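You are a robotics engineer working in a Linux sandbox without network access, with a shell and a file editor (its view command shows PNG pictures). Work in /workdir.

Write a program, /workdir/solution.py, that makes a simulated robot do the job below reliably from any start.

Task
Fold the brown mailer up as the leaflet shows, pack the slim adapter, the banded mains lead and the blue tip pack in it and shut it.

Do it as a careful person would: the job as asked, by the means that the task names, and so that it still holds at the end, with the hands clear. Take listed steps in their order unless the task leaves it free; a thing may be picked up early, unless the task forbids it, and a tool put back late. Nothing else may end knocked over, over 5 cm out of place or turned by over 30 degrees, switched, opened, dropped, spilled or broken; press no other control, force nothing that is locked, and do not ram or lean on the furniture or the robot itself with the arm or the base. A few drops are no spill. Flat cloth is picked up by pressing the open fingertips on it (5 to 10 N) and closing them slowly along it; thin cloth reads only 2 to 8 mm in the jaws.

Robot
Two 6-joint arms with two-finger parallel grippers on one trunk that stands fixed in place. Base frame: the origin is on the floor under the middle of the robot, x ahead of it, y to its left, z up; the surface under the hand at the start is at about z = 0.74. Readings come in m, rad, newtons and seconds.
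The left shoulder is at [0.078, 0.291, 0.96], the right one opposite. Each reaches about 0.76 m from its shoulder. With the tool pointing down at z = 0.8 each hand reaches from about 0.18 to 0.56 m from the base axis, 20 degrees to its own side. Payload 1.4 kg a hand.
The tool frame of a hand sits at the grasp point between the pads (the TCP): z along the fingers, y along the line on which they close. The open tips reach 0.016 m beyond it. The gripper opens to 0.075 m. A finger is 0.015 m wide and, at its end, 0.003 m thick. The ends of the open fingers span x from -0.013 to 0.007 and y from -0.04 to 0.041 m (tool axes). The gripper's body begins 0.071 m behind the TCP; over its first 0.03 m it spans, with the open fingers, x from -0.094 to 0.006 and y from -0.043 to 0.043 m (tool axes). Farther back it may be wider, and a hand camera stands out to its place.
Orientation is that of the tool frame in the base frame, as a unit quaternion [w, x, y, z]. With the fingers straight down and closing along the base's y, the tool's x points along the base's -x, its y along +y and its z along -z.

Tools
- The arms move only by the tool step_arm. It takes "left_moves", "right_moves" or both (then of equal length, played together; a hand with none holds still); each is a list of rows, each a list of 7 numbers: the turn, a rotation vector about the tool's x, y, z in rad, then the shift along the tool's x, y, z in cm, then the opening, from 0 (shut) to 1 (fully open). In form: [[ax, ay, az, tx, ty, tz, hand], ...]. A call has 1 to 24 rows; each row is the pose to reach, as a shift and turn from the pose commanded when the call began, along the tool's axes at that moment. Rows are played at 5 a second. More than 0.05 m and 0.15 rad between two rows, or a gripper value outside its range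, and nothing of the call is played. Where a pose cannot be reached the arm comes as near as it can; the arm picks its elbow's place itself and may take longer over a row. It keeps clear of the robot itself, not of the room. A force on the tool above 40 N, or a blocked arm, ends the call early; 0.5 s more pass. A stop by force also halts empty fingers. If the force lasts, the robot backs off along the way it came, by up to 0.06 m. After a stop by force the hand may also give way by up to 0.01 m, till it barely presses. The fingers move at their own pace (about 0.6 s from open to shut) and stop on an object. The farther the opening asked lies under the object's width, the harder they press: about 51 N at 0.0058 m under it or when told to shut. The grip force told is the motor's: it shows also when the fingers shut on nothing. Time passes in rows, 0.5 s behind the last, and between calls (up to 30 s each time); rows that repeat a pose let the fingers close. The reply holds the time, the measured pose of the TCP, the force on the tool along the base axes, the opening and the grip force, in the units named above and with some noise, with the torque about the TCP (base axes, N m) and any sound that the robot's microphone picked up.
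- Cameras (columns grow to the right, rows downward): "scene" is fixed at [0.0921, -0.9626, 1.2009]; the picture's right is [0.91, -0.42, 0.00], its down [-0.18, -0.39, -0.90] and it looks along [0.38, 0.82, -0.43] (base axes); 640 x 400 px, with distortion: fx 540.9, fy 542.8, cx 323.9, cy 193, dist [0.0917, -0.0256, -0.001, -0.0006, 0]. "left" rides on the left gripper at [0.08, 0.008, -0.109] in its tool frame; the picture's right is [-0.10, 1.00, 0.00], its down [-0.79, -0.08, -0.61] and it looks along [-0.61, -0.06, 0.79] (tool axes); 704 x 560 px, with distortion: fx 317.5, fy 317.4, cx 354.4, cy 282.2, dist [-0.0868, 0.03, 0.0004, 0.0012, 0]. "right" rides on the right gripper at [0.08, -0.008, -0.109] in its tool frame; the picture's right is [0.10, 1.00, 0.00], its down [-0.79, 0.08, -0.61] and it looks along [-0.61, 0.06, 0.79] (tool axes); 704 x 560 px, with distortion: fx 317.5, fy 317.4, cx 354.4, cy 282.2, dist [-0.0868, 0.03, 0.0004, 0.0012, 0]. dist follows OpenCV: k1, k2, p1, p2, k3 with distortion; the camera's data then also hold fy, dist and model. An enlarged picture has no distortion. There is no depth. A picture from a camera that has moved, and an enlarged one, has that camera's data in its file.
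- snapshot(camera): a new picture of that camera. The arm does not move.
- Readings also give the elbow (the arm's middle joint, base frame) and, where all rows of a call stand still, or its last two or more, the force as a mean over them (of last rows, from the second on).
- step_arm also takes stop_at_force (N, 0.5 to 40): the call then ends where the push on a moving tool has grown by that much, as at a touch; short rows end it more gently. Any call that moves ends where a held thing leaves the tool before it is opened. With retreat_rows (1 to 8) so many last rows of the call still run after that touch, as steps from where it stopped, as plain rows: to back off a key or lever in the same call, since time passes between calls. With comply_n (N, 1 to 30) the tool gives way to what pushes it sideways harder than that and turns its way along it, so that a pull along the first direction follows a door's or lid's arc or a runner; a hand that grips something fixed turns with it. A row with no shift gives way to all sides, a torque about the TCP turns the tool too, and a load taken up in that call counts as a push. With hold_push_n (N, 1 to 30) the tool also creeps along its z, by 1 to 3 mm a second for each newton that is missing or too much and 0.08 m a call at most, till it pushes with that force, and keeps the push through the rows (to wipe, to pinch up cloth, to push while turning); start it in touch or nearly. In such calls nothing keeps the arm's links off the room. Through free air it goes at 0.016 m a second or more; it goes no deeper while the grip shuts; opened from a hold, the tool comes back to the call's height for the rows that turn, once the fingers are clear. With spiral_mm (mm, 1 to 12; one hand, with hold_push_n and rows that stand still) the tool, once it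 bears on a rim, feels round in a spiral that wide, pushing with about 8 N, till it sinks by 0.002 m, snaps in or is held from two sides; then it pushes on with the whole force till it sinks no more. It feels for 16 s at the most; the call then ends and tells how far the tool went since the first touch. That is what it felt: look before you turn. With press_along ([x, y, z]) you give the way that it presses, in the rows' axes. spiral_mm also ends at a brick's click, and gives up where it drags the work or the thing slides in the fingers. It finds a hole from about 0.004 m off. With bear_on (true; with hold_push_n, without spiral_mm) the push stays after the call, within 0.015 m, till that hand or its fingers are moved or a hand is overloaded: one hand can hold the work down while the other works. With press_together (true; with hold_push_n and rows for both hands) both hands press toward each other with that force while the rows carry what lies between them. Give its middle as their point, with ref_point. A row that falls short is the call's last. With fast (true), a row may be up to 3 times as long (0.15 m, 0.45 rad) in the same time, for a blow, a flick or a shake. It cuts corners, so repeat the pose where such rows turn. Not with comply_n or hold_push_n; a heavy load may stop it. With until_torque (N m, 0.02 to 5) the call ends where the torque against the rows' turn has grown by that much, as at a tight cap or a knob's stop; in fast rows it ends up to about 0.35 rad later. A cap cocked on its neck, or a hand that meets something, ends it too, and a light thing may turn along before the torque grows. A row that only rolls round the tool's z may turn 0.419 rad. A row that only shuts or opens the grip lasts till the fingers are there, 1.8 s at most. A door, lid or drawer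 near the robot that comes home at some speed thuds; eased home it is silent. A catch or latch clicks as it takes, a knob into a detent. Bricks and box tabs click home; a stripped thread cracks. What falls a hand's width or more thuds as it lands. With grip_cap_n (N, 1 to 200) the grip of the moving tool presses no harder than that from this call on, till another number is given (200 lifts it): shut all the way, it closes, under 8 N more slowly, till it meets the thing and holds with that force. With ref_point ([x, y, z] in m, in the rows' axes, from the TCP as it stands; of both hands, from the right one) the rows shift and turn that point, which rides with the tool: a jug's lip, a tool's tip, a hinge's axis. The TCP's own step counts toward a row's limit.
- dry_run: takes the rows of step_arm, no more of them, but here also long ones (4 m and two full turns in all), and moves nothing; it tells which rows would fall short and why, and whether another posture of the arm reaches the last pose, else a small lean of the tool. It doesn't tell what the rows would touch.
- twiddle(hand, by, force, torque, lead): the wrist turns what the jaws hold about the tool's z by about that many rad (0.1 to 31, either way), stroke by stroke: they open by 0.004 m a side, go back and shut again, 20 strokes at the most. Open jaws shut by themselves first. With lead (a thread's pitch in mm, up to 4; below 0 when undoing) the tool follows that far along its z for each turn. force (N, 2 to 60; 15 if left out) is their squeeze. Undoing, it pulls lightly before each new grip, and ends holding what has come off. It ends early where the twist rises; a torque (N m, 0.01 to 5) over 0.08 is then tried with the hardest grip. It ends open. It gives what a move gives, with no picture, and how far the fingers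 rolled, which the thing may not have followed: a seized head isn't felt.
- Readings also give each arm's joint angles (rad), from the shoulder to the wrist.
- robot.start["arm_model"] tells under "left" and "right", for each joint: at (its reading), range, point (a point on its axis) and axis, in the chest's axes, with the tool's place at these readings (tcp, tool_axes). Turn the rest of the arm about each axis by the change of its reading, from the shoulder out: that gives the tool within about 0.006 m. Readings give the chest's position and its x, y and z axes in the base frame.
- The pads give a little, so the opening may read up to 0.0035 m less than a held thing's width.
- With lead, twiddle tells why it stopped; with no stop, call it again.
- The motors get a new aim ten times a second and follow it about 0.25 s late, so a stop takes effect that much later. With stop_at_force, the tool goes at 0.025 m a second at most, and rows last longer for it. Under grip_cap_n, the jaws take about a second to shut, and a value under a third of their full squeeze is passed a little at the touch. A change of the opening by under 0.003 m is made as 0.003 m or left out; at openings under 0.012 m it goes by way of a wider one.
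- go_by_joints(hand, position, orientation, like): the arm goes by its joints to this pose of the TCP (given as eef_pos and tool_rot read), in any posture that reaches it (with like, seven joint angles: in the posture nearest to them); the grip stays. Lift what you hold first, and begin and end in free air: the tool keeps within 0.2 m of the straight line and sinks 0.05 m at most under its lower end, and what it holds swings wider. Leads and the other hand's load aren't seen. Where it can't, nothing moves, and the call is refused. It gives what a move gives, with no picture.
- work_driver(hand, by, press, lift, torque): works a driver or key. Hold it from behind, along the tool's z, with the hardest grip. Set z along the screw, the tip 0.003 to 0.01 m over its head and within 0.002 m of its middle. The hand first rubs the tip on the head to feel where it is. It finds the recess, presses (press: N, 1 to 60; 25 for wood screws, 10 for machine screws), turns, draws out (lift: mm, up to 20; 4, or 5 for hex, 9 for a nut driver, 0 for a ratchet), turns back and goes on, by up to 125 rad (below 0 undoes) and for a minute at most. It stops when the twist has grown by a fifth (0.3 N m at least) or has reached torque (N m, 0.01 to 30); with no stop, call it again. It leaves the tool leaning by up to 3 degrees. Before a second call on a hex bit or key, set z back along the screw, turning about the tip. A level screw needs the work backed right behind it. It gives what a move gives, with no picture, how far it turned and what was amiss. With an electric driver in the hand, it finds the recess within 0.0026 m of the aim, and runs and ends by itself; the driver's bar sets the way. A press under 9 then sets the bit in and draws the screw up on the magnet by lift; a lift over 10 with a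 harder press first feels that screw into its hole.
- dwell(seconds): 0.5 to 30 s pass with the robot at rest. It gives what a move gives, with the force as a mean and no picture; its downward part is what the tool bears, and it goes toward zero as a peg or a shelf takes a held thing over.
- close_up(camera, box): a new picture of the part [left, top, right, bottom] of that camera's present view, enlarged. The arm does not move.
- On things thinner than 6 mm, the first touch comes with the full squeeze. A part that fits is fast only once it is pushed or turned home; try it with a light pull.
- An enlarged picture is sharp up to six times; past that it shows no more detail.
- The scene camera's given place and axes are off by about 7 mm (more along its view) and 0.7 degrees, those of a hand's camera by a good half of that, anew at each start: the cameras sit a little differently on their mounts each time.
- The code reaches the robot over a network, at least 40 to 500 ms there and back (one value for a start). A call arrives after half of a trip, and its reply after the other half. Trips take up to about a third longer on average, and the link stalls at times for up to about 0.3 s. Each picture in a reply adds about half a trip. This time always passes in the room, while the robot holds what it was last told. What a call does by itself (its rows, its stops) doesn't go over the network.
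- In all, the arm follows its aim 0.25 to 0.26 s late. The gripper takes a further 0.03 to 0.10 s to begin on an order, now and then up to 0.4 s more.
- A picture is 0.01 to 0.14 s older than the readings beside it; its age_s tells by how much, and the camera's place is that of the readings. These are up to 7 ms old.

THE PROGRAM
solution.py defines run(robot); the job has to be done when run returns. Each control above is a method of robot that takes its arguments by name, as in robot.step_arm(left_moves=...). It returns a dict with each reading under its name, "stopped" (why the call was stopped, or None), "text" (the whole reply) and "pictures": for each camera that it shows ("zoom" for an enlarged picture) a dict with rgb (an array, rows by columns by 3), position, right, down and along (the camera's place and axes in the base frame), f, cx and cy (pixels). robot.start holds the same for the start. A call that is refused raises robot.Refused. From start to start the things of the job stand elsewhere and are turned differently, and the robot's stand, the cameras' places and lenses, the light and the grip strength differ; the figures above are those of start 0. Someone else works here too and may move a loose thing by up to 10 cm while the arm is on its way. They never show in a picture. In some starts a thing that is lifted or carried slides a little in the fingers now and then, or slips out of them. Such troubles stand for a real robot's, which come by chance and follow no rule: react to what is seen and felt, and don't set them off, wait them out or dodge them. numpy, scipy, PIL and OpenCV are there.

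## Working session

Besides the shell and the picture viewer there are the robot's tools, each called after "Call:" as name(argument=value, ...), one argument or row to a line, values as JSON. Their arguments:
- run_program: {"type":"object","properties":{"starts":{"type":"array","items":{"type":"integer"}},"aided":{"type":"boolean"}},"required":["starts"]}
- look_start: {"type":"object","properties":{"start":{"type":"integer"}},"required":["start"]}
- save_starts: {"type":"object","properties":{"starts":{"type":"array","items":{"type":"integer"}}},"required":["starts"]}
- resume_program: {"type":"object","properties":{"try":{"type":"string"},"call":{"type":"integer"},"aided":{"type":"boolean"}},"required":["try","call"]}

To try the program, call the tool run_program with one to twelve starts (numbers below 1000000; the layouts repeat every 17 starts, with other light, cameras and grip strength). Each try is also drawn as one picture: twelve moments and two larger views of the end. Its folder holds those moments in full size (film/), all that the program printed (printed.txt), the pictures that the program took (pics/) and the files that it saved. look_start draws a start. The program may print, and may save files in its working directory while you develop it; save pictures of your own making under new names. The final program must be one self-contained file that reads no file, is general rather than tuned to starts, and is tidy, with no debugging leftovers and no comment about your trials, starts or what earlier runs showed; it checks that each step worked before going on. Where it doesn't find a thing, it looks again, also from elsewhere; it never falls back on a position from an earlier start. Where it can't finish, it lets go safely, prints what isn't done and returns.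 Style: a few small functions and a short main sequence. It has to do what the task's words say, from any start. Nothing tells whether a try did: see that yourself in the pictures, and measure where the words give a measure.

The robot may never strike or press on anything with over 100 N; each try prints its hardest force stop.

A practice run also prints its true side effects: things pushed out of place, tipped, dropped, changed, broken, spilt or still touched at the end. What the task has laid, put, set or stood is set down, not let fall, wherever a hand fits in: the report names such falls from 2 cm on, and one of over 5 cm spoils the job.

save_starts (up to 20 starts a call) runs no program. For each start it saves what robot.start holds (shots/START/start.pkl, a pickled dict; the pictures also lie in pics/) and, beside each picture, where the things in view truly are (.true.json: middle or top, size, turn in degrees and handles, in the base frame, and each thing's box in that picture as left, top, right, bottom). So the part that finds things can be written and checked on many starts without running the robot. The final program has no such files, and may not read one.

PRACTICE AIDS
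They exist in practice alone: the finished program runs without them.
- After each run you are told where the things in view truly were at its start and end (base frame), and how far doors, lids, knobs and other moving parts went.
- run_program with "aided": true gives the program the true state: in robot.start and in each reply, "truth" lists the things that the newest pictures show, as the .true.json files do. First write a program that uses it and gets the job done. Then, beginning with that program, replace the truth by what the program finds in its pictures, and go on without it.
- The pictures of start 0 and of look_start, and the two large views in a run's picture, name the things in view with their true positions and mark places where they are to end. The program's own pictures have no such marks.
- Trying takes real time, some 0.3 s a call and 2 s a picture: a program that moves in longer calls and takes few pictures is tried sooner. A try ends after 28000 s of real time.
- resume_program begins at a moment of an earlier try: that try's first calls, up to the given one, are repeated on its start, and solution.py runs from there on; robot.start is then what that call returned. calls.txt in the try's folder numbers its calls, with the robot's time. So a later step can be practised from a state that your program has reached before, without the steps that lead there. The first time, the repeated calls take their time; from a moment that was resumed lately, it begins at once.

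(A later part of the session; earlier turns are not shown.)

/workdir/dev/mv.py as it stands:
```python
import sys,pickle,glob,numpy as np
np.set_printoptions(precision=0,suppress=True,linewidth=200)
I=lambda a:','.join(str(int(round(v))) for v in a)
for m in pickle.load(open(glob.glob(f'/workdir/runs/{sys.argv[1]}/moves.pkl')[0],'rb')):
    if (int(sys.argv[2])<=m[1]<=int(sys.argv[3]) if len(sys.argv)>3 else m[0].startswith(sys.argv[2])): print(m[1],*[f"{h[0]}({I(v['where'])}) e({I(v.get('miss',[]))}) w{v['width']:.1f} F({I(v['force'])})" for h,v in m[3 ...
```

Call:
run_program(
  starts=[10,7,13],
  aided=true,
)

```text
start 10: the program ran to its end; ended at 406 s after 270 calls; force stops 0; side effects: sample box left front ear is still touched; picture: runs/086_start10/film.png
truly, at the start (base frame, m): brown mailer middle [0.269, 0.052, 0.741], turned -103.0 degrees; slim adapter middle [0.318, 0.469, 0.753], turned 101.0 degrees; brown mailer inside top [0.273, 0.051, 0.743], turned -103.0 degrees; banded mains lead middle [0.508, 0.243, 0.749], turned 123.0 degrees; blue tip pack middle [0.32, -0.291, 0.749], turned 89.0 degrees; brown mailer left inner wall middle [0.317, 0.258, 0.741], turned to 0.0 degrees (shut 90.0, open 0.0); brown mailer right outer wall middle [0.238, -0.082, 0.741], turned to 0.0 degrees (shut 90.0, open 0.0); brown mailer left wall top middle [0.309, 0.222, 0.741], turned to 0.0 degrees (shut 90.0, open 0.0); brown mailer right back ear middle [0.334, -0.095, 0.741], turned to 0.0 degrees (shut 90.0, open 0.0); brown mailer right wall top middle [0.23, -0.119, 0.741], turned to 0.0 degrees (shut 90.0, open 0.0); brown mailer left outer wall middle [0.3, 0.186, 0.741], turned to 0.0 degrees (shut 90.0, open 0.0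); brown mailer back wall middle [0.365, 0.03, 0.741], turned to -0.0 degrees (shut 90.0, open 0.0); brown mailer right inner wall middle [0.221, -0.154, 0.741], turned to 0.0 degrees (shut 90.0, open 0.0); brown mailer right front ear middle [0.146, -0.052, 0.741], turned to -0.0 degrees (shut 90.0, open 0.0); brown mailer left front ear middle [0.204, 0.199, 0.741], turned to -0.0 degrees (shut 90.0, open 0.0); brown mailer front wall middle [0.174, 0.074, 0.741], turned to 0.0 degrees (shut 90.0, open 0.0)
truly, at the end (base frame, m): brown mailer middle [0.342, 0.091, 0.741], turned -87.0 degrees; slim adapter middle [0.516, 0.37, 0.753], turned -60.0 degrees; brown mailer inside top [0.346, 0.092, 0.743], turned -87.0 degrees; banded mains lead middle [0.324, 0.505, 0.749], turned -175.0 degrees; blue tip pack middle [0.375, -0.348, 0.749], turned -179.0 degrees; brown mailer left outer wall middle [0.334, 0.229, 0.741], turned to 0.0 degrees (shut 90.0, open 0.0); brown mailer left front ear middle [0.283, 0.196, 0.783], turned to 75.0 degrees (shut 90.0, open 0.0); brown mailer right front ear middle [0.296, -0.013, 0.783], turned to 85.7 degrees (shut 90.0, open 0.0); brown mailer left wall top middle [0.332, 0.266, 0.742], turned to 0.4 degrees (shut 90.0, open 0.0); brown mailer left back ear middle [0.43, 0.225, 0.75], turned to 0.0 degrees (shut 90.0, open 0.0); brown mailer front wall middle [0.264, 0.087, 0.772], turned to 64.6 degrees (shut 90.0, open 0.0); brown mailer left inner wall middle [0.33, 0.302, 0.747], turned to 8.6 degrees (shut 90.0, open 0.0); brown mailer right outer wall middle [0.35, -0.046, 0.742], turned to 0.1 degrees (shut 90.0, open 0.0); brown mailer back wall middle [0.439, 0.097, 0.75], turned to 14.8 degrees (shut 90.0, open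 0.0); brown mailer right wall top middle [0.352, -0.083, 0.742], turned to -0.9 degrees (shut 90.0, open 0.0); brown mailer right inner wall middle [0.354, -0.119, 0.75], turned to 14.6 degrees (shut 90.0, open 0.0)
truly, parts that move: brown mailer left inner wall turns from 90 (shut) to 0 (open) degrees: 0 at the start, 0 to 8.6 on the way, 8.6 at the end; brown mailer right outer wall turns from 90 (shut) to 0 (open) degrees: 0 at the start, -0.1 to 0.4 on the way, 0.1 at the end; brown mailer left wall top turns from 90 (shut) to 0 (open) degrees: 0 at the start, -0.2 to 0.6 on the way, 0.4 at the end; brown mailer right back ear turns from 90 (shut) to 0 (open) degrees: 0 at the start, -0.1 to 172 on the way, 90.2 at the end; brown mailer right wall top turns from 90 (shut) to 0 (open) degrees: 0 at the start, -1.2 to 1.1 on the way, -0.9 at the end; brown mailer left outer wall turns from 90 (shut) to 0 (open) degrees: 0 at the start, -0.1 to 0.2 on the way, 0 at the end; brown mailer back wall turns from 90 (shut) to 0 (open) degrees: -0 at the start, -0.2 to 42.3 on the way, 14.8 at the end; brown mailer right inner wall turns from 90 (shut) to 0 (open) degrees: 0 at the start, 0 to 41.9 on the way, 14.6 at the end
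  cal 0.43 [8]
  slim a (0, -25, 15, 0) True aim [532. 372. -60.] true off [ 8.2 -3.6 -1.2] seen off [ 3.  -1.  -1.5]
  banded (0, -25, 15, 0) True aim [348. 504.   0.] true off [  -4.    -1.8 -176.2] seen off [-4.  1.  1.]
  blue t (0, 0, 15, 0) True aim [ 380. -352.    0.] true off [ -3.6   0.3 179.8] seen off [-0.5 -1.   0. ]
  drag [-49.5  76.1  14.1] went [-49.2  75.9  10.9]
  cal 0.58 [8, 10]
station [365.  80. -90.] at [365.3  80.6 -92.9] gauge [11.3 -2.4 -1. ] 2 [8, 10]
2.gauge: 86 [ 0.  0. -0.] 
3.prise_flap:r 96 [0. 0. 0.] riw15
4.prise_back_ear:r 106 [-1. -0.  0.] rbe16
5.prise_flap:l 116 [-4.  -0.1 -0. ] liw8
6.prise_back_ear:l 126 [-3.  -0.1  0. ] 
7.prise_front:r 136 [ 0.  -1.  -0.3] f11
8.raise_front:r 156 [0. 0. 0.] f41
9.raise_front:r 175 [0. 0. 0.] f74 rfe-3 lfe-3
10.fold_front_ear:r 195 [0. 0. 0.] f69 rfe88
11.fold_front_ear:l 215 [ 1. -1. -0.] lfe87
12.fold_back_ear:r 235 [0. 0. 0.] rbe91
13.fold_back_ear:l 254 [0. 0. 0.] 
15.half_rest:r 269 [ -0.6 -10.    5.5] f64 b15 lfe75
  SHORT 16.right_front:r 270 right hand out of reach, approached as far as the arm can: row 15 (row 15: the arm would meet the robot's body; short by 0.015 m and 0.0 rad)
FAIL 16.right_front:r 270 ['right_front:1218', 'go:277', 'move:1427', 'move:339'] Trouble('the right arm fell short')
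t 406 calls 270 real 422

start 7: the program ran to its end; ended at 528 s after 355 calls; force stops 0; side effects: sample lead is still touched; picture: runs/086_start7/film.png
truly, at the start (base frame, m): brown mailer middle [0.348, -0.08, 0.741], turned -88.0 degrees; slim adapter middle [0.368, 0.275, 0.753], turned -109.0 degrees; brown mailer inside top [0.352, -0.08, 0.743], turned -88.0 degrees; banded mains lead middle [0.486, 0.251, 0.749], turned 69.0 degrees; blue tip pack middle [0.344, -0.424, 0.749], turned -116.0 degrees; brown mailer right front ear middle [0.255, -0.212, 0.741], turned to -0.0 degrees (shut 90.0, open 0.0); brown mailer right outer wall middle [0.352, -0.217, 0.741], turned to 0.0 degrees (shut 90.0, open 0.0); brown mailer front wall middle [0.25, -0.083, 0.741], turned to 0.0 degrees (shut 90.0, open 0.0); brown mailer right wall top middle [0.353, -0.254, 0.741], turned to 0.0 degrees (shut 90.0, open 0.0); brown mailer left front ear middle [0.247, 0.046, 0.741], turned to -0.0 degrees (shut 90.0, open 0.0); brown mailer left wall top middle [0.342, 0.095, 0.741], turned to 0.0 degrees (shut 90.0, open 0.0); brown mailer right inner wall middle [0.355, -0.291, 0.741], turned to 0.0 degrees (shut 90.0, open 0.0); brown mailer left inner wall middle [0.341, 0.132, 0.741], turned to 0.0 degrees (shut 90.0, open 0.0); brown mailer left outer wall middle [0.343, 0.058, 0.741], turned to 0.0 degrees (shut 90.0, open 0.0); brown mailer right back ear middle [0.449, -0.205, 0.741], turned to 0.0 degrees (shut 90.0, open 0.0); brown mailer back wall middle [0.446, -0.076, 0.741], turned to -0.0 degrees (shut 90.0, open 0.0)
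truly, at the end (base frame, m): brown mailer middle [0.383, -0.027, 0.741], turned -80.0 degrees; slim adapter middle [0.379, 0.022, 0.756], turned -169.0 degrees; brown mailer inside top [0.387, -0.027, 0.743], turned -80.0 degrees; banded mains lead middle [0.367, -0.02, 0.857], turned -171.0 degrees; blue tip pack middle [0.344, -0.424, 0.749], turned -116.0 degrees; brown mailer front wall middle [0.312, -0.04, 0.774], turned to 75.3 degrees (shut 90.0, open 0.0); brown mailer left front ear middle [0.313, 0.08, 0.779], turned to 52.4 degrees (shut 90.0, open 0.0); brown mailer right front ear middle [0.357, -0.136, 0.78], turned to 85.7 degrees (shut 90.0, open 0.0); brown mailer right inner wall middle [0.404, -0.143, 0.817], turned to 70.8 degrees (shut 90.0, open 0.0); brown mailer left back ear middle [0.433, 0.083, 0.785], turned to 90.6 degrees (shut 90.0, open 0.0); brown mailer back wall middle [0.471, -0.012, 0.765], turned to 42.4 degrees (shut 90.0, open 0.0); brown mailer right outer wall middle [0.405, -0.15, 0.768], turned to 51.2 degrees (shut 90.0, open 0.0); brown mailer right wall top middle [0.409, -0.171, 0.798], turned to 29.8 degrees (shut 90.0, open 0.0); brown mailer right back ear middle [0.469, -0.115, 0.785], turned to 86.2 degrees (shut 90.0, open 0.0); brown mailer left outer wall middle [0.359, 0.108, 0.746], turned to 7.6 degrees (shut 90.0, open 0.0); brown mailer left inner wall middle [0.351, 0.15, 0.789], turned to 20.5 degrees (shut 90.0, open 0.0)
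truly, parts that move: brown mailer right front ear turns from 90 (shut) to 0 (open) degrees: -0 at the start, -16.6 to 164.8 on the way, 85.7 at the end; brown mailer right outer wall turns from 90 (shut) to 0 (open) degrees: 0 at the start, -0.1 to 90.7 on the way, 51.2 at the end; brown mailer front wall turns from 90 (shut) to 0 (open) degrees: 0 at the start, 0 to 142.8 on the way, 75.3 at the end; brown mailer right wall top turns from 90 (shut) to 0 (open) degrees: 0 at the start, -1.4 to 60.6 on the way, 29.8 at the end; brown mailer left front ear turns from 90 (shut) to 0 (open) degrees: -0 at the start, -16.6 to 165.9 on the way, 52.4 at the end; brown mailer left wall top turns from 90 (shut) to 0 (open) degrees: 0 at the start, -0.9 to 104.9 on the way, 51.2 at the end; brown mailer right inner wall turns from 90 (shut) to 0 (open) degrees: 0 at the start, 0 to 124.4 on the way, 70.8 at the end; brown mailer left inner wall turns from 90 (shut) to 0 (open) degrees: 0 at the start, 0 to 43.3 on the way, 20.5 at the end
  cal 0.43 [8]
  slim a (0, -25, 15, 0) True aim [304. 448.  90.] true off [ -7.3  -3.7 179.9] seen off [-3. -3.  0.]
  banded (0, -25, 15, 0) True aim [304. 316. -90.] true off [ 1.3 -1.5 -5.1] seen off [-1.  -2.  -5.5]
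  drag [-80.1  41.7  -1.8] went [-72.5  44.5  -0.8]
  cal 0.65 [8, 10]
station [385.   0. -90.] at [389.2  -5.8 -88.6] gauge [-0.8  0.2  0.3] 2 [8, 10]
2.gauge: 72 [0. 0. 0.] 
3.prise_flap:r 82 [ 1. -0. -0.] riw16
4.prise_back_ear:r 92 [ 1.  -0.   0.3] rbe15
5.prise_flap:l 102 [-1.   0.  -0.3] liw13
6.prise_back_ear:l 112 [-0.  0.  0.] lbe15
7.prise_front:r 122 [-0.  -2.  -0.3] f11
8.raise_front:r 140 [ 0.  0. -0.] f43
9.raise_front:r 161 [0. 1. 0.] f75 rfe-3 lfe-3
10.fold_front_ear:r 181 [-0.  0.  0.] f67 rfe86
11.fold_front_ear:l 201 [-0.  0.  0.] lfe89
12.fold_back_ear:r 221 [-0.  0.  0.] rbe91
13.fold_back_ear:l 241 [-0.  0.  0.] lbe91
15.half_rest:r 256 [-0.1 -7.   0.3] b89 lbe87
17.half_rest:r 261 [4.2 8.9 4.2] f75 lbe83
22.half_rest:l 292 [-6.6  4.6  0.3] f82 rfe90 row90 rwt58 riw122
26.let_go_wall:l 326 [ 21.7 -14.2   4.5] f75 b42 rfe86 rbe86 row51 rwt30 riw71 lfe52 lbe91 low8 lwt51 liw20
  slim a (0, -25, 15, 0) True aim [376.   18.8  10.4] true off [   2.6    2.9 -179.1] seen off [5.  3.  0.5]
27.pack:s 345 [0. 0. 0.] 
  SHORT 28.pack:b 355 
FAIL 28.pack:b 355 ['pack:1029', 'set_down:1480', 'set_down:966', 'go:277', 'move:1427', 'move:339'] Trouble('the left arm fell short')
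t 528 calls 355 real 580

start 13: the program ran to its end; ended at 678 s after 471 calls; force stops 0; side effects: sample lead is still touched; picture: runs/086_start13/film.png
truly, at the start (base frame, m): brown mailer middle [0.297, -0.024, 0.741], turned -91.0 degrees; slim adapter middle [0.301, 0.319, 0.753], turned 126.0 degrees; brown mailer inside top [0.301, -0.024, 0.743], turned -91.0 degrees; banded mains lead middle [0.508, 0.231, 0.749], turned 143.0 degrees; blue tip pack middle [0.233, -0.379, 0.749], turned -117.0 degrees; brown mailer right outer wall middle [0.295, -0.162, 0.741], turned to 0.0 degrees (shut 90.0, open 0.0); brown mailer right wall top middle [0.295, -0.199, 0.741], turned to 0.0 degrees (shut 90.0, open 0.0); brown mailer left wall top middle [0.299, 0.151, 0.741], turned to 0.0 degrees (shut 90.0, open 0.0); brown mailer left inner wall middle [0.299, 0.187, 0.741], turned to 0.0 degrees (shut 90.0, open 0.0); brown mailer left outer wall middle [0.298, 0.113, 0.741], turned to 0.0 degrees (shut 90.0, open 0.0); brown mailer right back ear middle [0.392, -0.154, 0.741], turned to 0.0 degrees (shut 90.0, open 0.0); brown mailer right inner wall middle [0.295, -0.236, 0.741], turned to 0.0 degrees (shut 90.0, open 0.0); brown mailer right front ear middle [0.199, -0.152, 0.741], turned to -0.0 degrees (shut 90.0, open 0.0); brown mailer left front ear middle [0.202, 0.106, 0.741], turned to -0.0 degrees (shut 90.0, open 0.0); brown mailer left back ear middle [0.395, 0.104, 0.741], turned to 0.0 degrees (shut 90.0, open 0.0); brown mailer back wall middle [0.395, -0.025, 0.741], turned to -0.0 degrees (shut 90.0, open 0.0)
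truly, at the end (base frame, m): brown mailer middle [0.343, 0.08, 0.741], turned -92.0 degrees; slim adapter middle [0.345, 0.125, 0.756], turned 177.0 degrees; brown mailer inside top [0.347, 0.08, 0.743], turned -92.0 degrees; banded mains lead middle [0.324, 0.03, 0.856], turned -1.0 degrees; blue tip pack middle [0.367, -0.375, 0.749], turned -2.0 degrees; brown mailer right inner wall middle [0.339, -0.037, 0.814], turned to 71.7 degrees (shut 90.0, open 0.0); brown mailer right front ear middle [0.294, -0.02, 0.781], turned to 86.1 degrees (shut 90.0, open 0.0); brown mailer front wall middle [0.269, 0.083, 0.774], turned to 73.6 degrees (shut 90.0, open 0.0); brown mailer right wall top middle [0.338, -0.067, 0.797], turned to 33.3 degrees (shut 90.0, open 0.0); brown mailer right outer wall middle [0.339, -0.045, 0.768], turned to 49.8 degrees (shut 90.0, open 0.0); brown mailer right back ear middle [0.414, -0.022, 0.784], turned to 89.4 degrees (shut 90.0, open 0.0); brown mailer left front ear middle [0.3, 0.184, 0.781], turned to 85.7 degrees (shut 90.0, open 0.0); brown mailer back wall middle [0.435, 0.077, 0.761], turned to 35.5 degrees (shut 90.0, open 0.0); brown mailer left inner wall middle [0.347, 0.208, 0.814], turned to 69.5 degrees (shut 90.0, open 0.0); brown mailer left back ear middle [0.42, 0.18, 0.784], turned to 86.2 degrees (shut 90.0, open 0.0); brown mailer left outer wall middle [0.347, 0.209, 0.765], turned to 42.9 degrees (shut 90.0, open 0.0)
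truly, parts that move: brown mailer right outer wall turns from 90 (shut) to 0 (open) degrees: 0 at the start, -0.1 to 90.9 on the way, 49.8 at the end; brown mailer right wall top turns from 90 (shut) to 0 (open) degrees: 0 at the start, -1 to 59.5 on the way, 33.3 at the end; brown mailer left wall top turns from 90 (shut) to 0 (open) degrees: 0 at the start, -0.5 to 61 on the way, 30.8 at the end; brown mailer left inner wall turns from 90 (shut) to 0 (open) degrees: 0 at the start, 0 to 125.9 on the way, 69.5 at the end; brown mailer left outer wall turns from 90 (shut) to 0 (open) degrees: 0 at the start, -0.1 to 90.4 on the way, 42.9 at the end; brown mailer right back ear turns from 90 (shut) to 0 (open) degrees: 0 at the start, -0.1 to 172 on the way, 89.4 at the end; brown mailer right inner wall turns from 90 (shut) to 0 (open) degrees: 0 at the start, 0 to 124.7 on the way, 71.7 at the end; brown mailer right front ear turns from 90 (shut) to 0 (open) degrees: -0 at the start, -14.5 to 165.3 on the way, 86.1 at the end
  cal 0.52 [8]
  slim a (0, 0, 15, 0) True aim [304. 464.  60.] true off [  -4.    -0.2 -179.1] seen off [-2.   2.5  1. ]
  banded (0, -25, 15, 0) True aim [540. 308.  90.] true off [  -1.8    3.6 -176.1] seen off [ 4.   0.  -2.5]
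  blue t (90, 0, -15, 0) True aim [ 380. -372.    0.] true off [-1.2  3.5 -0.1] seen off [-2.5  0.   0. ]
  drag [-78.3  72.7  -1.4] went [-68.7  71.3  -0.3]
  cal 0.8 [8, 10]
  slim a (0, -25, 15, 0) True aim [304. 464.  60.] true off [  -3.9    1.  -179.7] seen off [0.5 0.5 0. ]
  drag [-15.7   4.8   0.6] went [-15.1   7.8   0.8]
  cal 0.68 [8, 10, 10]
station [368.  60. -90.] at [370.6  59.8 -89.9] gauge [-6.4  0.8  0.1] 3 [8, 10, 10]
2.gauge: 125 [ 0.  0. -0.] 
3.prise_flap:r 135 [ 1.  0. -0.] riw15
4.prise_back_ear:r 145 [0.  0.  0.3] rbe14
5.prise_flap:l 155 [-1.   0.  -0.3] liw15
6.prise_back_ear:l 165 [ 2. -1. -0.] lbe15
7.prise_front:r 175 [ 0.  -2.  -0.3] f12
8.raise_front:r 194 [-0.  0.  0.] f44
9.raise_front:r 214 [ 0.  0. -0.] f73
10.fold_front_ear:r 234 [-0.   1.   0.3] f66 rfe87
11.fold_front_ear:l 254 [ 1. -0. -0.] lfe86
12.fold_back_ear:r 274 [-0.  0. -0.] rbe90
13.fold_back_ear:l 294 [-1.  0. -0.] lbe92
15.half_rest:r 309 [ 1.  -8.  -1.1] b90 lbe89 low3
17.half_rest:r 314 [4.8 9.1 4.2] f74 lbe85
  STOP 18.roll_wall:r 330 stopped in row 4 (right hand): the held thing left the tool; the comma
22.half_rest:l 347 [-10.9   2.6  -1.6] f82 rfe90 row90 rwt58 riw122 lbe88
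  STOP 23.roll_wall:l 361 stopped in row 4 (left hand): the held thing left the tool; the comman
  STOP 23.roll_wall:l 363 stopped in row 5 (left hand): the held thing left the tool; the comman
26.let_go_wall:l 385 [-18.9 -34.5  -3.2] f79 b79 rfe86 row50 rwt33 riw72 low52 lwt30 liw69
  slim a (0, -25, 15, 0) True aim [339.8 126.7  -1.5] true off [ -1.3  -1.  178.7] seen off [ 1.5 -1.  -1. ]
27.pack:s 404 [ 0.  0. -0.] f74 b44 low43
  close_in failed banded mains lead 411 60
  close_in failed banded mains lead 420 60
  close_in failed banded mains lead 442 60
  close_in failed banded mains lead 447 60
  SHORT 28.pack:b 471 
FAIL 28.pack:b 471 ['pack:1029', 'set_down:1480', 'set_down:966', 'go:277', 'move:1427', 'move:339'] Trouble('the left arm fell short')
t 678 calls 471 real 756
```

```bash
cd /workdir; grep -n "^def " dev/exp.py | head -80; python3 dev/mv.py 086_start7 "9."; python3 dev/mv.py 086_start7 "10."
```

```text
2:def ori(az,lean=0,toward=0):
5:def tip(x,y,z,R,off=(0,0,.014)):
8:def fB(*f): return B[:3,:3]@f
10:def state(A,r=None,full=False):
21:def tippos(A,h,off=(0,0,.014)): return (1000*(inv(B)@A.true(h)@[*off,1])[:3]).round(1)
22:def rep(A,tag,*hs): print(A.n,tag,*[f"{h[0]}({','.join('%.1f'%v for v in tippos(A,h))}) P({','.join('%.1f'%v for v in B[:3,:3].T@A.push(h))})" for h in hs],'::',state(A))
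23:def look(A,name,w=110,at=(0,0,30)):
28:def sync(A):
37:def run(robot):
43:def aim(az,inward=0,back=0): return rv(np.radians([back,inward,0]))@Rz(az)@np.diag([1.,-1,-1])
44:def at(h,x,y,z,R,fy=0,F=None):
48:def fH(h,x,y,z): return B[:3,:3]@[-SIDE[h]*x,y,z]
49:def where(A,h,fy=0):
52:def rp(A,tag,*hs):
61:def press(A,h,x,y,R,n,fy=0,z=3):
65:def unpress(A,h,up=40):
68:def trick(A,h,x,y,d,R,fy,L,top,holder=None,N=11,D=7,tries=3,skew=0,name='front wall',step=.006):
81:def arcB(th,r,x=72,off=6):
83:def mount(h):
85:def tipzoom(A,h,fy,name,w=50,x=.003):
88:def ang(A,n='front wall'):
91:def slow(A,h,x,y,d,o,fy,L,g,name,zs,n1=6,skew=0,step=.003):
100:def wrench(T,f,fy,h):
102:def pinch(A,h,x,y,d,R0,top,name,W=16,N=5.5,gap=3,lean=3,fwd=0):
114:def edge(th,L,s,lam):
118:def sweep(A,h,hinge,d,R,fy,upto,ft,g=None,rend=50,name=None,dth=15,fr0=2.5,slide=45):
133:def fear(A,h,g):
146:def bear(A,h,g):
156:def earpt(th,y=106,z=46):
160:def raiseB(A,h,g):
176:def roll(A,h,g,y=-12,b=24,W=20):
197:def itempose(A,n,fallback=None):
201:def pack(A,h,n,c,yaw,x,y,off,b=15,z=9):
211:def hinge(p,axis,deg): o=pose(np.array([*p,1.5])/1000); return o@pose(R=rv(np.radians(deg)*np.array([*axis,0.])))@inv(o)
212:def lidT(lid,Bw=90): return hinge((0,64),(1,0),Bw)@hinge((0,132),(1,0),lid)
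213:def tuckT(lid,t): return lidT(lid)@hinge((0,256),(1,0),t)
214:def wingT(lid,w): return lidT(lid)@hinge((91.9,0),(0,-1),w)
215:def pt(T,x,y,z=1.5): return 1000*(T@[x/1000,y/1000,z/1000,1])[:3]
216:def on(h,T,x,y,lam):
219:def tuckfold(A,h):
226:def wings(A,lam=60,top=112):
236:def die(A,u=205):
245:def shut(A,h,g,x=15,s=42):
253:def home(A,h,g,x=15):
141 l(45,19,79) e(2,0,-2) w0.0 F(-4,2,0) r(42,-92,105) e(0,-5,0) w74.7 F(0,0,1)
142 l(38,9,16) e(3,-9,-5) w0.0 F(0,0,2)
143 l(34,15,5) e(-1,-2,4) w0.0 F(0,1,4)
144 l(36,14,1) e(1,-3,0) w0.0 F(0,1,24)
145 r(43,-89,34) e(-1,-4,1) w74.7 F(0,0,2)
146 r(42,-65,38) e(-3,6,5) w75.0 F(-5,-2,1)
147 l(37,11,0) e(2,-6,-1) w0.0 F(1,1,25) r(36,-45,57) e(-8,15,8) w75.0 F(-1,0,-5)
148 l(37,11,0) e(2,-6,-1) w0.0 F(2,1,24) r(37,-32,60) e(-7,1,-1) w75.0 F(-8,-1,-1)
149 l(37,11,0) e(2,-6,-1) w0.0 F(3,2,25) r(38,-23,60) e(-6,-4,-1) w75.0 F(-8,-2,1)
150 l(37,11,0) e(2,-6,-1) w0.0 F(0,2,24) r(38,-14,58) e(-6,-4,0) w75.0 F(-8,-1,2)
151 l(37,11,0) e(2,-6,-1) w0.0 F(2,2,25) r(38,-6,55) e(-6,-4,1) w75.0 F(-7,-1,3)
152 l(37,11,0) e(2,-6,-1) w0.0 F(0,1,24) r(37,-3,53) e(-6,-3,1) w75.0 F(-7,-1,3)
153 l(37,11,0) e(2,-6,-1) w0.0 F(3,2,24) r(37,-1,52) e(-6,-2,0) w75.0 F(-7,0,3)
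154 l(36,14,1) e(1,-3,0) w0.0 F(0,1,24) r(38,9,41) e(-6,-6,5) w75.0 F(-7,-2,13)
155 r(36,-7,55) e(-7,-5,1) w75.0 F(1,2,1)
156 l(36,14,1) e(1,-3,0) w0.0 F(0,1,24) r(39,-74,123) e(-5,4,4) w74.7 F(1,0,-2)
157 l(34,16,6) e(-1,-2,5) w0.0 F(-4,3,4)
158 l(32,21,105) e(-3,4,4) w0.0 F(0,0,-2)
159 l(190,-43,200) e(1,0,0) w75.0 F(3,-2,1) r(173,-50,200) e(0,1,0) w74.7 F(-4,-1,-2)
162 l(42,-57,17) e(4,-5,-3) w0.0 F(0,0,2) r(144,-119,22) e(4,-7,-2) w0.0 F(1,-1,2)
163 l(40,-55,20) e(0,0,-2) w0.0 F(4,-2,-1)
164 l(38,-56,6) e(-2,0,5) w0.0 F(0,2,5)
165 l(40,-56,3) e(0,-1,2) w0.0 F(1,0,20)
166 r(142,-85,25) e(1,0,1) w0.0 F(-4,-1,0)
167 r(142,-82,21) e(1,-6,0) w30.0 F(-4,0,1)
168 r(134,-74,18) e(3,-6,-1) w59.7 F(-3,-2,2)
169 r(108,-64,16) e(4,-3,-1) w74.7 F(-2,-3,2)
170 r(85,-63,17) e(2,0,0) w74.7 F(-3,-4,3)
171 r(68,-72,18) e(2,1,0) w74.7 F(-2,-3,2)
172 r(62,-62,26) e(-1,5,0) w37.7 F(-3,-2,1)
173 r(61,-64,27) e(-1,-1,1) w20.8 F(-3,-1,1)
174 r(61,-63,27) e(-1,0,1) w45.5 F(-2,0,1)
175 r(118,-64,17) e(1,-1,-1) w75.0 F(3,2,-2)
176 r(129,-55,99) e(-4,8,5) w75.0 F(-1,1,-2)
177 l(40,-54,6) e(0,1,5) w0.0 F(0,1,5)
178 l(38,-52,104) e(-3,3,3) w0.0 F(-1,-1,-2)
179 l(190,-44,200) e(2,0,0) w75.0 F(0,-1,-2) r(175,-49,202) e(2,3,2) w75.0 F(-3,-1,-2)
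```

View /workdir/runs/086_start7/film.png

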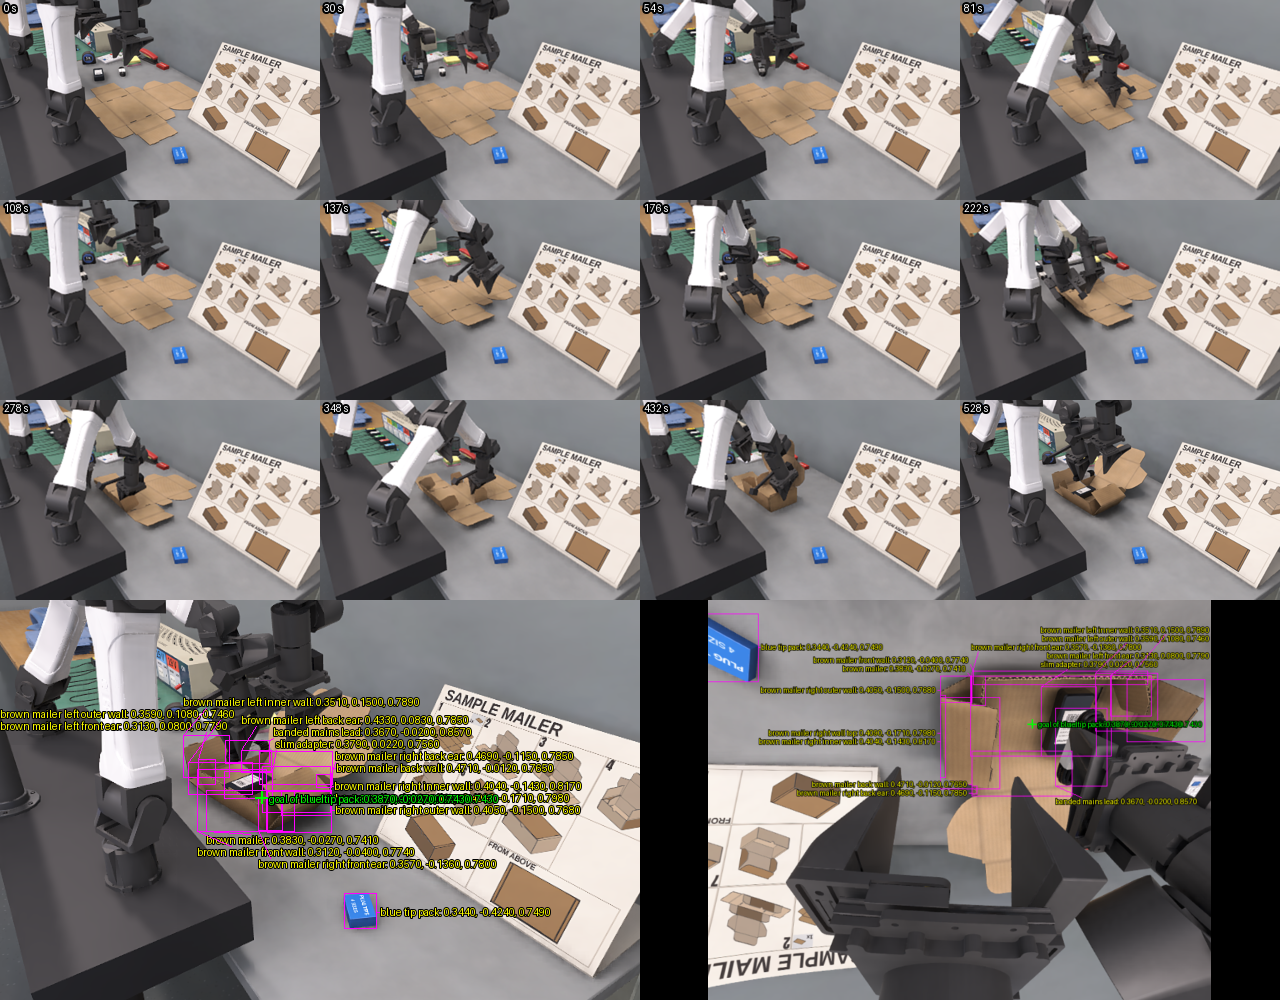

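```bash
cd /workdir; sed -n 37,67p dev/exp.py; sed -n 100,200p dev/exp.py; ls dev; ls runs | tail -50 | tr '\n' ' '
```

```text
def run(robot):
    A=Arms(robot,CAL,STATE)
    try:
        sync(A); main(A)
    finally: A.save()
L_,R_='left','right'
def aim(az,inward=0,back=0): return rv(np.radians([back,inward,0]))@Rz(az)@np.diag([1.,-1,-1])
def at(h,x,y,z,R,fy=0,F=None):
    s=-SIDE[h]; M=np.diag([s,1,1]); N=np.diag([1,s,1])
    p=np.array([x,y,z])/1000-R@[0,fy/1000,.014]
    return (B if F is None else F)@pose(M@p,M@R@N)
def fH(h,x,y,z): return B[:3,:3]@[-SIDE[h]*x,y,z]
def where(A,h,fy=0):
    s=-SIDE[h]; return (1000*(inv(B)@A.true(h)@[0,s*fy/1000,.014,1])[:3]*[s,1,1]).round(1)
QUIET=[0]
def rp(A,tag,*hs):
    if QUIET[0] and tag not in('off','let','hold','pinch'): return
    o=[]
    for h in hs:
        h,fy=(h,0) if isinstance(h,str) else h
        o.append(f"{h[0]}({','.join('%.1f'%v for v in where(A,h,fy))}) P({','.join('%.0f'%v for v in B[:3,:3].T@A.push(h)*[-SIDE[h],1,1])})")
    print(A.n,f"{A.r['t']:.0f}s",tag,*o,'::',state(A))
Z3=np.zeros(3)
FAST=dict(step=.035,turn=.14)
def press(A,h,x,y,R,n,fy=0,z=3):
    A.move({h:at(h,x,y,z+14,R,fy)},hold=0,**FAST)
    A.move({h:at(h,x,y,z-2,R,fy)},step=.006,hold=0)
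    A.move({},force={h:[0,0,-n]},least=3,hold=0)
def unpress(A,h,up=40):
    A.move({},force={h:Z3},relax=[h],hold=0,least=2)
    A.move({h:pose([0,0,up/1000])@A.goal[h]},hold=0)
def wrench(T,f,fy,h):
    f=np.array(f,float); return np.r_[f,np.cross(T[:3,1]*-SIDE[h]*fy/1000,f)]
def pinch(A,h,x,y,d,R0,top,name,W=16,N=5.5,gap=3,lean=3,fwd=0):
    d=np.array([*d,0.]); fy=37.5*np.sign(R0[:,1]@d); x,y=[x,y]+(75-gap)*d[:2]
    P=lambda z,a:at(h,x,y,z,rv(np.radians(a)*np.cross([0,0,1],d))@R0,fy)
    def say(t): print('  ',A.n,name,t,where(A,h,fy),where(A,h,-fy),'w',A.r[h+'_gripper_width'],A.r[h+'_gripper_force'],ang(A,name))
    A.move({h:[P(40,-lean),P(14,-lean)]},grip={h:1},hold=0,**FAST); A.move({h:P(0,-lean)},step=.006,hold=1); say('touch')
    A.move({},force={h:wrench(P(1,-lean),fH(h,*(fwd*d-[0,0,W])),fy,h)},least=3,hold=0); say('land')
    A.move({h:P(0,-2)},grip={h:0},grip_cap_n=N,least=4,hold=2); say('grip')
    fy*=A.r[h+'_gripper_width']/.075
    A.move({h:P(0,top)},turn=.06); say('up')
    A.move({},grip={h:1},force={h:Z3},least=2,hold=0)
    A.move({h:[P(25,top),P(70,0)]},hold=0,**FAST); rp(A,'off',(h,fy))

def edge(th,L,s,lam):
    """(distance outward from the hinge, height) of a fingertip that overlaps the panel's free edge by s"""
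    t=np.radians(th); l=np.radians(min(lam,90-th))
    return L*np.cos(t)+1.5*np.sin(t)-s*np.sin(l),1.5+L*np.sin(t)-1.5*np.cos(t)-s*np.cos(l)
def sweep(A,h,hinge,d,R,fy,upto,ft,g=None,rend=50,name=None,dth=15,fr0=2.5,slide=45):
    """hinge point (x,y), d = unit direction in which the flat panel points"""
    d=np.array(d,float); hold=A.force[g][:3].copy() if g else None
    for k in range(20):
        w=where(A,h,fy); u,z=(w[:2]-hinge)@d,w[2]-1.5; a0=np.degrees(np.arctan2(z,u)); r=np.hypot(u,z)
        if k:
            if not QUIET[0]: print('   ',A.n,name,f'ft{ft} a{a0:.0f} r{r:.0f}',(B[:3,:3].T@A.push(h)).round(0),state(A))
            if a0<last+.6*dth: ft+=1
        if a0>upto-4: break
        last=a0; a=np.radians(min(a0+dth,upto)); fr=fr0 if a0<slide else 0
        if a0>=slide: r=max(rend,r-4)
        f=fH(h,*(-d*(ft*np.sin(a)+fr*np.cos(a))),ft*np.cos(a)-fr*np.sin(a)); F={h:f}
        if g: F[g]=hold-.7*f*[1,1,0]
        A.move({h:at(h,*(hinge+d*r*np.cos(a)),1.5+r*np.sin(a),R,fy)},force=F,step=.012,hold=1)
    return hold
def fear(A,h,g):
    o=aim(0,28,10); P=lambda x,y,z,gg:at(h,x,y,z,o,-37.5*gg)
    A.move({h:P(140,-112,95,0),g:at(g,40,-45,100,aim(-90,12,3))},grip={h:0,g:0},hold=0,**FAST)
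    A.move({h:P(140,-112,24,0),g:at(g,40,-50,20,aim(-90,12,3))},hold=0,**FAST); press(A,g,40,-55.5,aim(-90,12,3),18); rp(A,'ear',h,g)
    for x,y,gg in [(140,-85,0),(142,-62,.4),(132,-38,.8),(106,-24,1),(85,-26,1),(68,-36,1)]:
        A.move({h:P(x,y,24,gg)},grip={h:gg},step=.012); rp(A,f'ear{x,y}',(h,-37.5*gg))
        if where(A,h,-37.5*gg)[0]>x+25: look(A,'jam'); raise RuntimeError('jam')
    look(A,'ear')
    o=aim(0,28,0)
    A.move({h:P(62,-48,26,.5)},grip={h:.5},hold=2); rp(A,'ear',h)
    A.move({h:P(62,-63,26,0)},grip={h:0},grip_cap_n=15,hold=3); rp(A,'pinch',h); print(A.r[h+'_gripper_width'])
    A.move({},grip={h:.6},hold=2); o=aim(0,28,10); A.move({h:[P(72,-34,24,1),P(88,-26,24,1),P(118,-26,24,1)]},grip={h:1},hold=0); rp(A,'let',h); A.move({h:P(135,-26,100,1)},hold=0,**FAST); unpress(A,g,100); rp(A,'off',h); look(A,'ear')

def bear(A,h,g):
    o=aim(-90,40,15); P=lambda x,z:at(h,x,92,z,o)
    A.move({h:P(168,60),g:at(g,30,98,60,aim(-90,20,10))},grip={h:0,g:0},grip_cap_n=200,hold=0,**FAST)
    press(A,g,30,98,aim(-90,20,10),16)
    A.move({h:P(172,15)},hold=0); A.move({h:P(170,-6)},step=.007); rp(A,'down',h,g); z=where(A,h)[2]+2.5
    A.move({h:[P(170,z),P(165,z),P(152,z)]},force={h:fH(h,-1,0,0)},step=.008); rp(A,'in',h)
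    hold=sweep(A,h,(100,92),(1,0),o,0,150,2,g,rend=42,name='ear',dth=22,fr0=1,slide=30)
    A.move({h:P(58,13)},force={h:[0,0,-3],g:hold},step=.01); rp(A,'over',h)
    A.move({h:[P(70,35),P(100,45),P(115,45),P(125,85)]},force={h:Z3}); unpress(A,g,60); rp(A,'off',h)

def earpt(th,y=106,z=46):
    t=np.radians(th); return 64+(y-64)*np.cos(t)-z*np.sin(t),1.5+(y-64)*np.sin(t)+z*np.cos(t)


def raiseB(A,h,g):
    P=lambda h,th,b,y=102,z=38:at(h,99,*earpt(th,y,z),aim(-90,0,b))
    W=lambda n:np.r_[0,0,-n,fB(.28,0,0)]
    A.move({g:P(g,0,14,102,85),h:at(h,120,10,110,aim(-90,10,5))},grip={h:.55,g:.55},hold=0,**FAST)
    A.move({g:P(g,0,8)},step=.012); rp(A,'ear',g)
    A.move({},grip={g:0},grip_cap_n=200,hold=4); print(A.r[g+'_gripper_width'],A.r[g+'_gripper_force'])
    A.move({},force={g:[0,0,-5]},hold=0,least=2)
    A.move({g:[P(g,th,th+8) for th in (15,30,45)]},force={g:W(6)},turn=.07); rp(A,f'B45',g)
    A.move({h:P(h,45,0,110,78)},hold=0,**FAST); A.move({h:P(h,45,-1)},step=.012); rp(A,'ear',h)
    A.move({},grip={h:0},hold=4); print(A.r[h+'_gripper_width'],A.r[h+'_gripper_force'])
    A.move({},force={g:Z3,h:W(6)},least=2,hold=0); A.move({},grip={g:.5},hold=2); rp(A,'over',h,g)
    A.move({g:[P(g,45,50,102,80),at(g,150,-10,120,aim(-90,20,25))]},hold=0,**FAST); rp(A,'free',h)
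    for ths in ((60,75),(90,)):
        A.move({h:[P(h,th,th-46) for th in ths]},force={h:W(8)},turn=.07); rp(A,f'B{ths}',h)
    A.move({},force={h:np.r_[0,0,-14,fB(.1,0,0)]},least=3); rp(A,'hold',h); look(A,'B')

def roll(A,h,g,y=-12,b=24,W=20):
    P=lambda x,z,lam,fy=0,b=b:at(h,x,y,z,aim(-90,lam,b),fy)
    def say(t): rp(A,t,h); print('  ',A.r[h+'_gripper_width'],A.r[h+'_gripper_force'],[ang(A,h+' '+n) for n in('outer wall','wall top','inner wall')])
    A.move({h:[P(200,110,30),P(258,50,55,b=10)]},grip={h:0},force={g:np.r_[0,0,-W,A.force[g][3:]]},hold=0,**FAST); hold=A.force[g].copy()
    F=lambda x,z:{h:fH(h,x,0,z),g:hold-six(fH(h,1.1*x,0,0))}
    A.move({h:[P(256,15,55,b=10),P(250,7,55,b=10)]},step=.012); rp(A,'down',h,g)
    A.move({h:P(228,8,55,b=10)},force=F(-.5,.7),step=.008); rp(A,'in',h)
    for a,r,bb in ((20,122,12),(42,116,16),(62,112,20),(78,112,24)):
        a=np.radians(a); A.move({h:P(103+r*np.cos(a),r*np.sin(a),55,b=bb)},force=F(-1.6*np.sin(a),1.6*np.cos(a)),step=.012); rp(A,'flap',h)
    A.move({h:P(122,114,60,37.5)},grip={h:1},ramp=True,step=.008); rp(A,'open',(h,37.5))
    for x,f in ((140,-2),(122,-3),(107,-3.5)):
        A.move({h:P(x,50,60,-37.5)},force=F(f,0),step=.012); rp(A,f'fork{x}',(h,-37.5),(h,37.5))
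    for lam,w,z,f in ((55,50,56,(-3,-2)),(48,30,60,(-3,-5)),(38,19,61,(-3,-8)),(22,17,55,(-2,-10)),(10,17,44,(-1,-10)),(2,19,26,(-1,-6))):
        A.move({h:P(105,z,lam,-w/2)},grip={h:w/75},ramp=True,force=F(*f),turn=.08,least=3,step=.008,grip_cap_n=200); say(f'lam{lam}')
    A.move({h:P(100,20,0)},grip={h:0},least=2,force=F(0,-3),grip_cap_n=200,hold=4); say('shut')
    A.move({},force={h:[0,0,-8]},grip={h:0},grip_cap_n=20,least=2,hold=0)
    for lam in (-8,-15):
        A.move({h:P(100+25*np.sin(np.radians(-lam)),19,lam)},hold=2); say(f'lam{lam}')
    A.move({h:P(100,22,0)},force={h:Z3},least=2,hold=0); A.move({},grip={h:.5},hold=2); say('open'); look(A,'rolled')

ITEMS={'slim adapter':(104,48,26),'banded mains lead':(100,32,18),'blue tip pack':(55,40,18)}
def itempose(A,n,fallback=None):
    for t in A.r['truth']:
        if t['name']==n: return t['centre'],t['yaw'],t.get('tilt')
    return fallback
a.txt
arm1.py
arm2.py
b.txt
base0.py
base1.py
cal0.pkl
cal0.py
cal1.py
cal2.py
cal_0.py
cam.py
exp.py
fake.py
fit0.py
fr.py
geo.py
h_stop.py
h_truth.py
harness.py
kfit.py
kin0.py
lay.py
mean.npy
mk.py
mk.sh
mont.py
mv.py
off.py
pnp.py
show.py
showmean.py
sw2.py
sweep.py
t1.py
t10.py
t11.py
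t12.py
t13.py
t14.py
t15.py
t16.py
t17.py
t18.py
t19.py
t2.py
t20.py
t21.py
t22.py
t23.py
t24.py
t25.py
t26.py
t27.py
t28.py
t3.py
t4.py
t5.py
t6.py
t7.py
t8.py
t9.py
tops.py
051_start0 052_start0 053_start0 054_start0 055_start0 056_start0 057_start0 058_start0 059_start0 060_start0 061_start0 062_start0 063_start0 064_start0 065_start0 066_start0 067_start0 068_start0 069_start0 070_start0 071_start0 072_start0 073_start0 074_start0 075_start0 076_start0 077_start10 077_start15 077_start3 077_start8 078_start10 078_start5 078_start8 078_start9 079_start10 079_start5 079_start9 080_start10 080_start5 080_start9 081_start0 082_start0 083_start10 083_start13 083_start7 084_start10 085_start10 086_start10 086_start13 086_start7 
```

```bash
cd /workdir; grep -l "f8[3-5]\|front wall.*8[3-5]" runs/0[3-7]*/printed.txt | head -30; for r in 030 031 032 033 034 035 036 037 038 039 040 041 042 043 044 045 046; do echo "== $r $(wc -l < runs/${r}_start0/printed.txt)  $(head -c 150 runs/${r}_start0/printed.txt | head -1)"; done; ls runs/040_start0
```

```text
== 030 0  
== 031 39     B [0.387, -0.002, 0.742] -89.0
== 032 13     B [0.387, -0.002, 0.741] -89.4
== 033 8     B [0.387, -0.002, 0.741] -89.4
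== 034 18     B [0.387, -0.002, 0.742] -89.0
== 035 27     B [0.387, -0.002, 0.741] -89.4
== 036 14     B [0.387, -0.002, 0.741] -89.4
== 037 47     B [0.387, -0.002, 0.741] -89.4
== 038 24     B [0.387, -0.002, 0.741] -89.4
== 039 25     B [0.387, -0.002, 0.742] -89.0
== 040 29     B [0.387, -0.002, 0.742] -89.4
== 041 30     B [0.387, -0.002, 0.742] -89.4
== 042 23     B [0.385, 0.0, 0.742] -89.4
== 043 13     B [0.385, 0.0, 0.742] -89.4
== 044 20     B [0.385, 0.0, 0.742] -89.4
== 045 26     B [0.385, 0.0, 0.741] -89.4
== 046 29     B [0.386, 0.0, 0.741] -88.9
calls.txt
film
film.png
log.pkl
pics
printed.txt
solution.py
states.pkl
trace.pkl
z065_pinched.png
```

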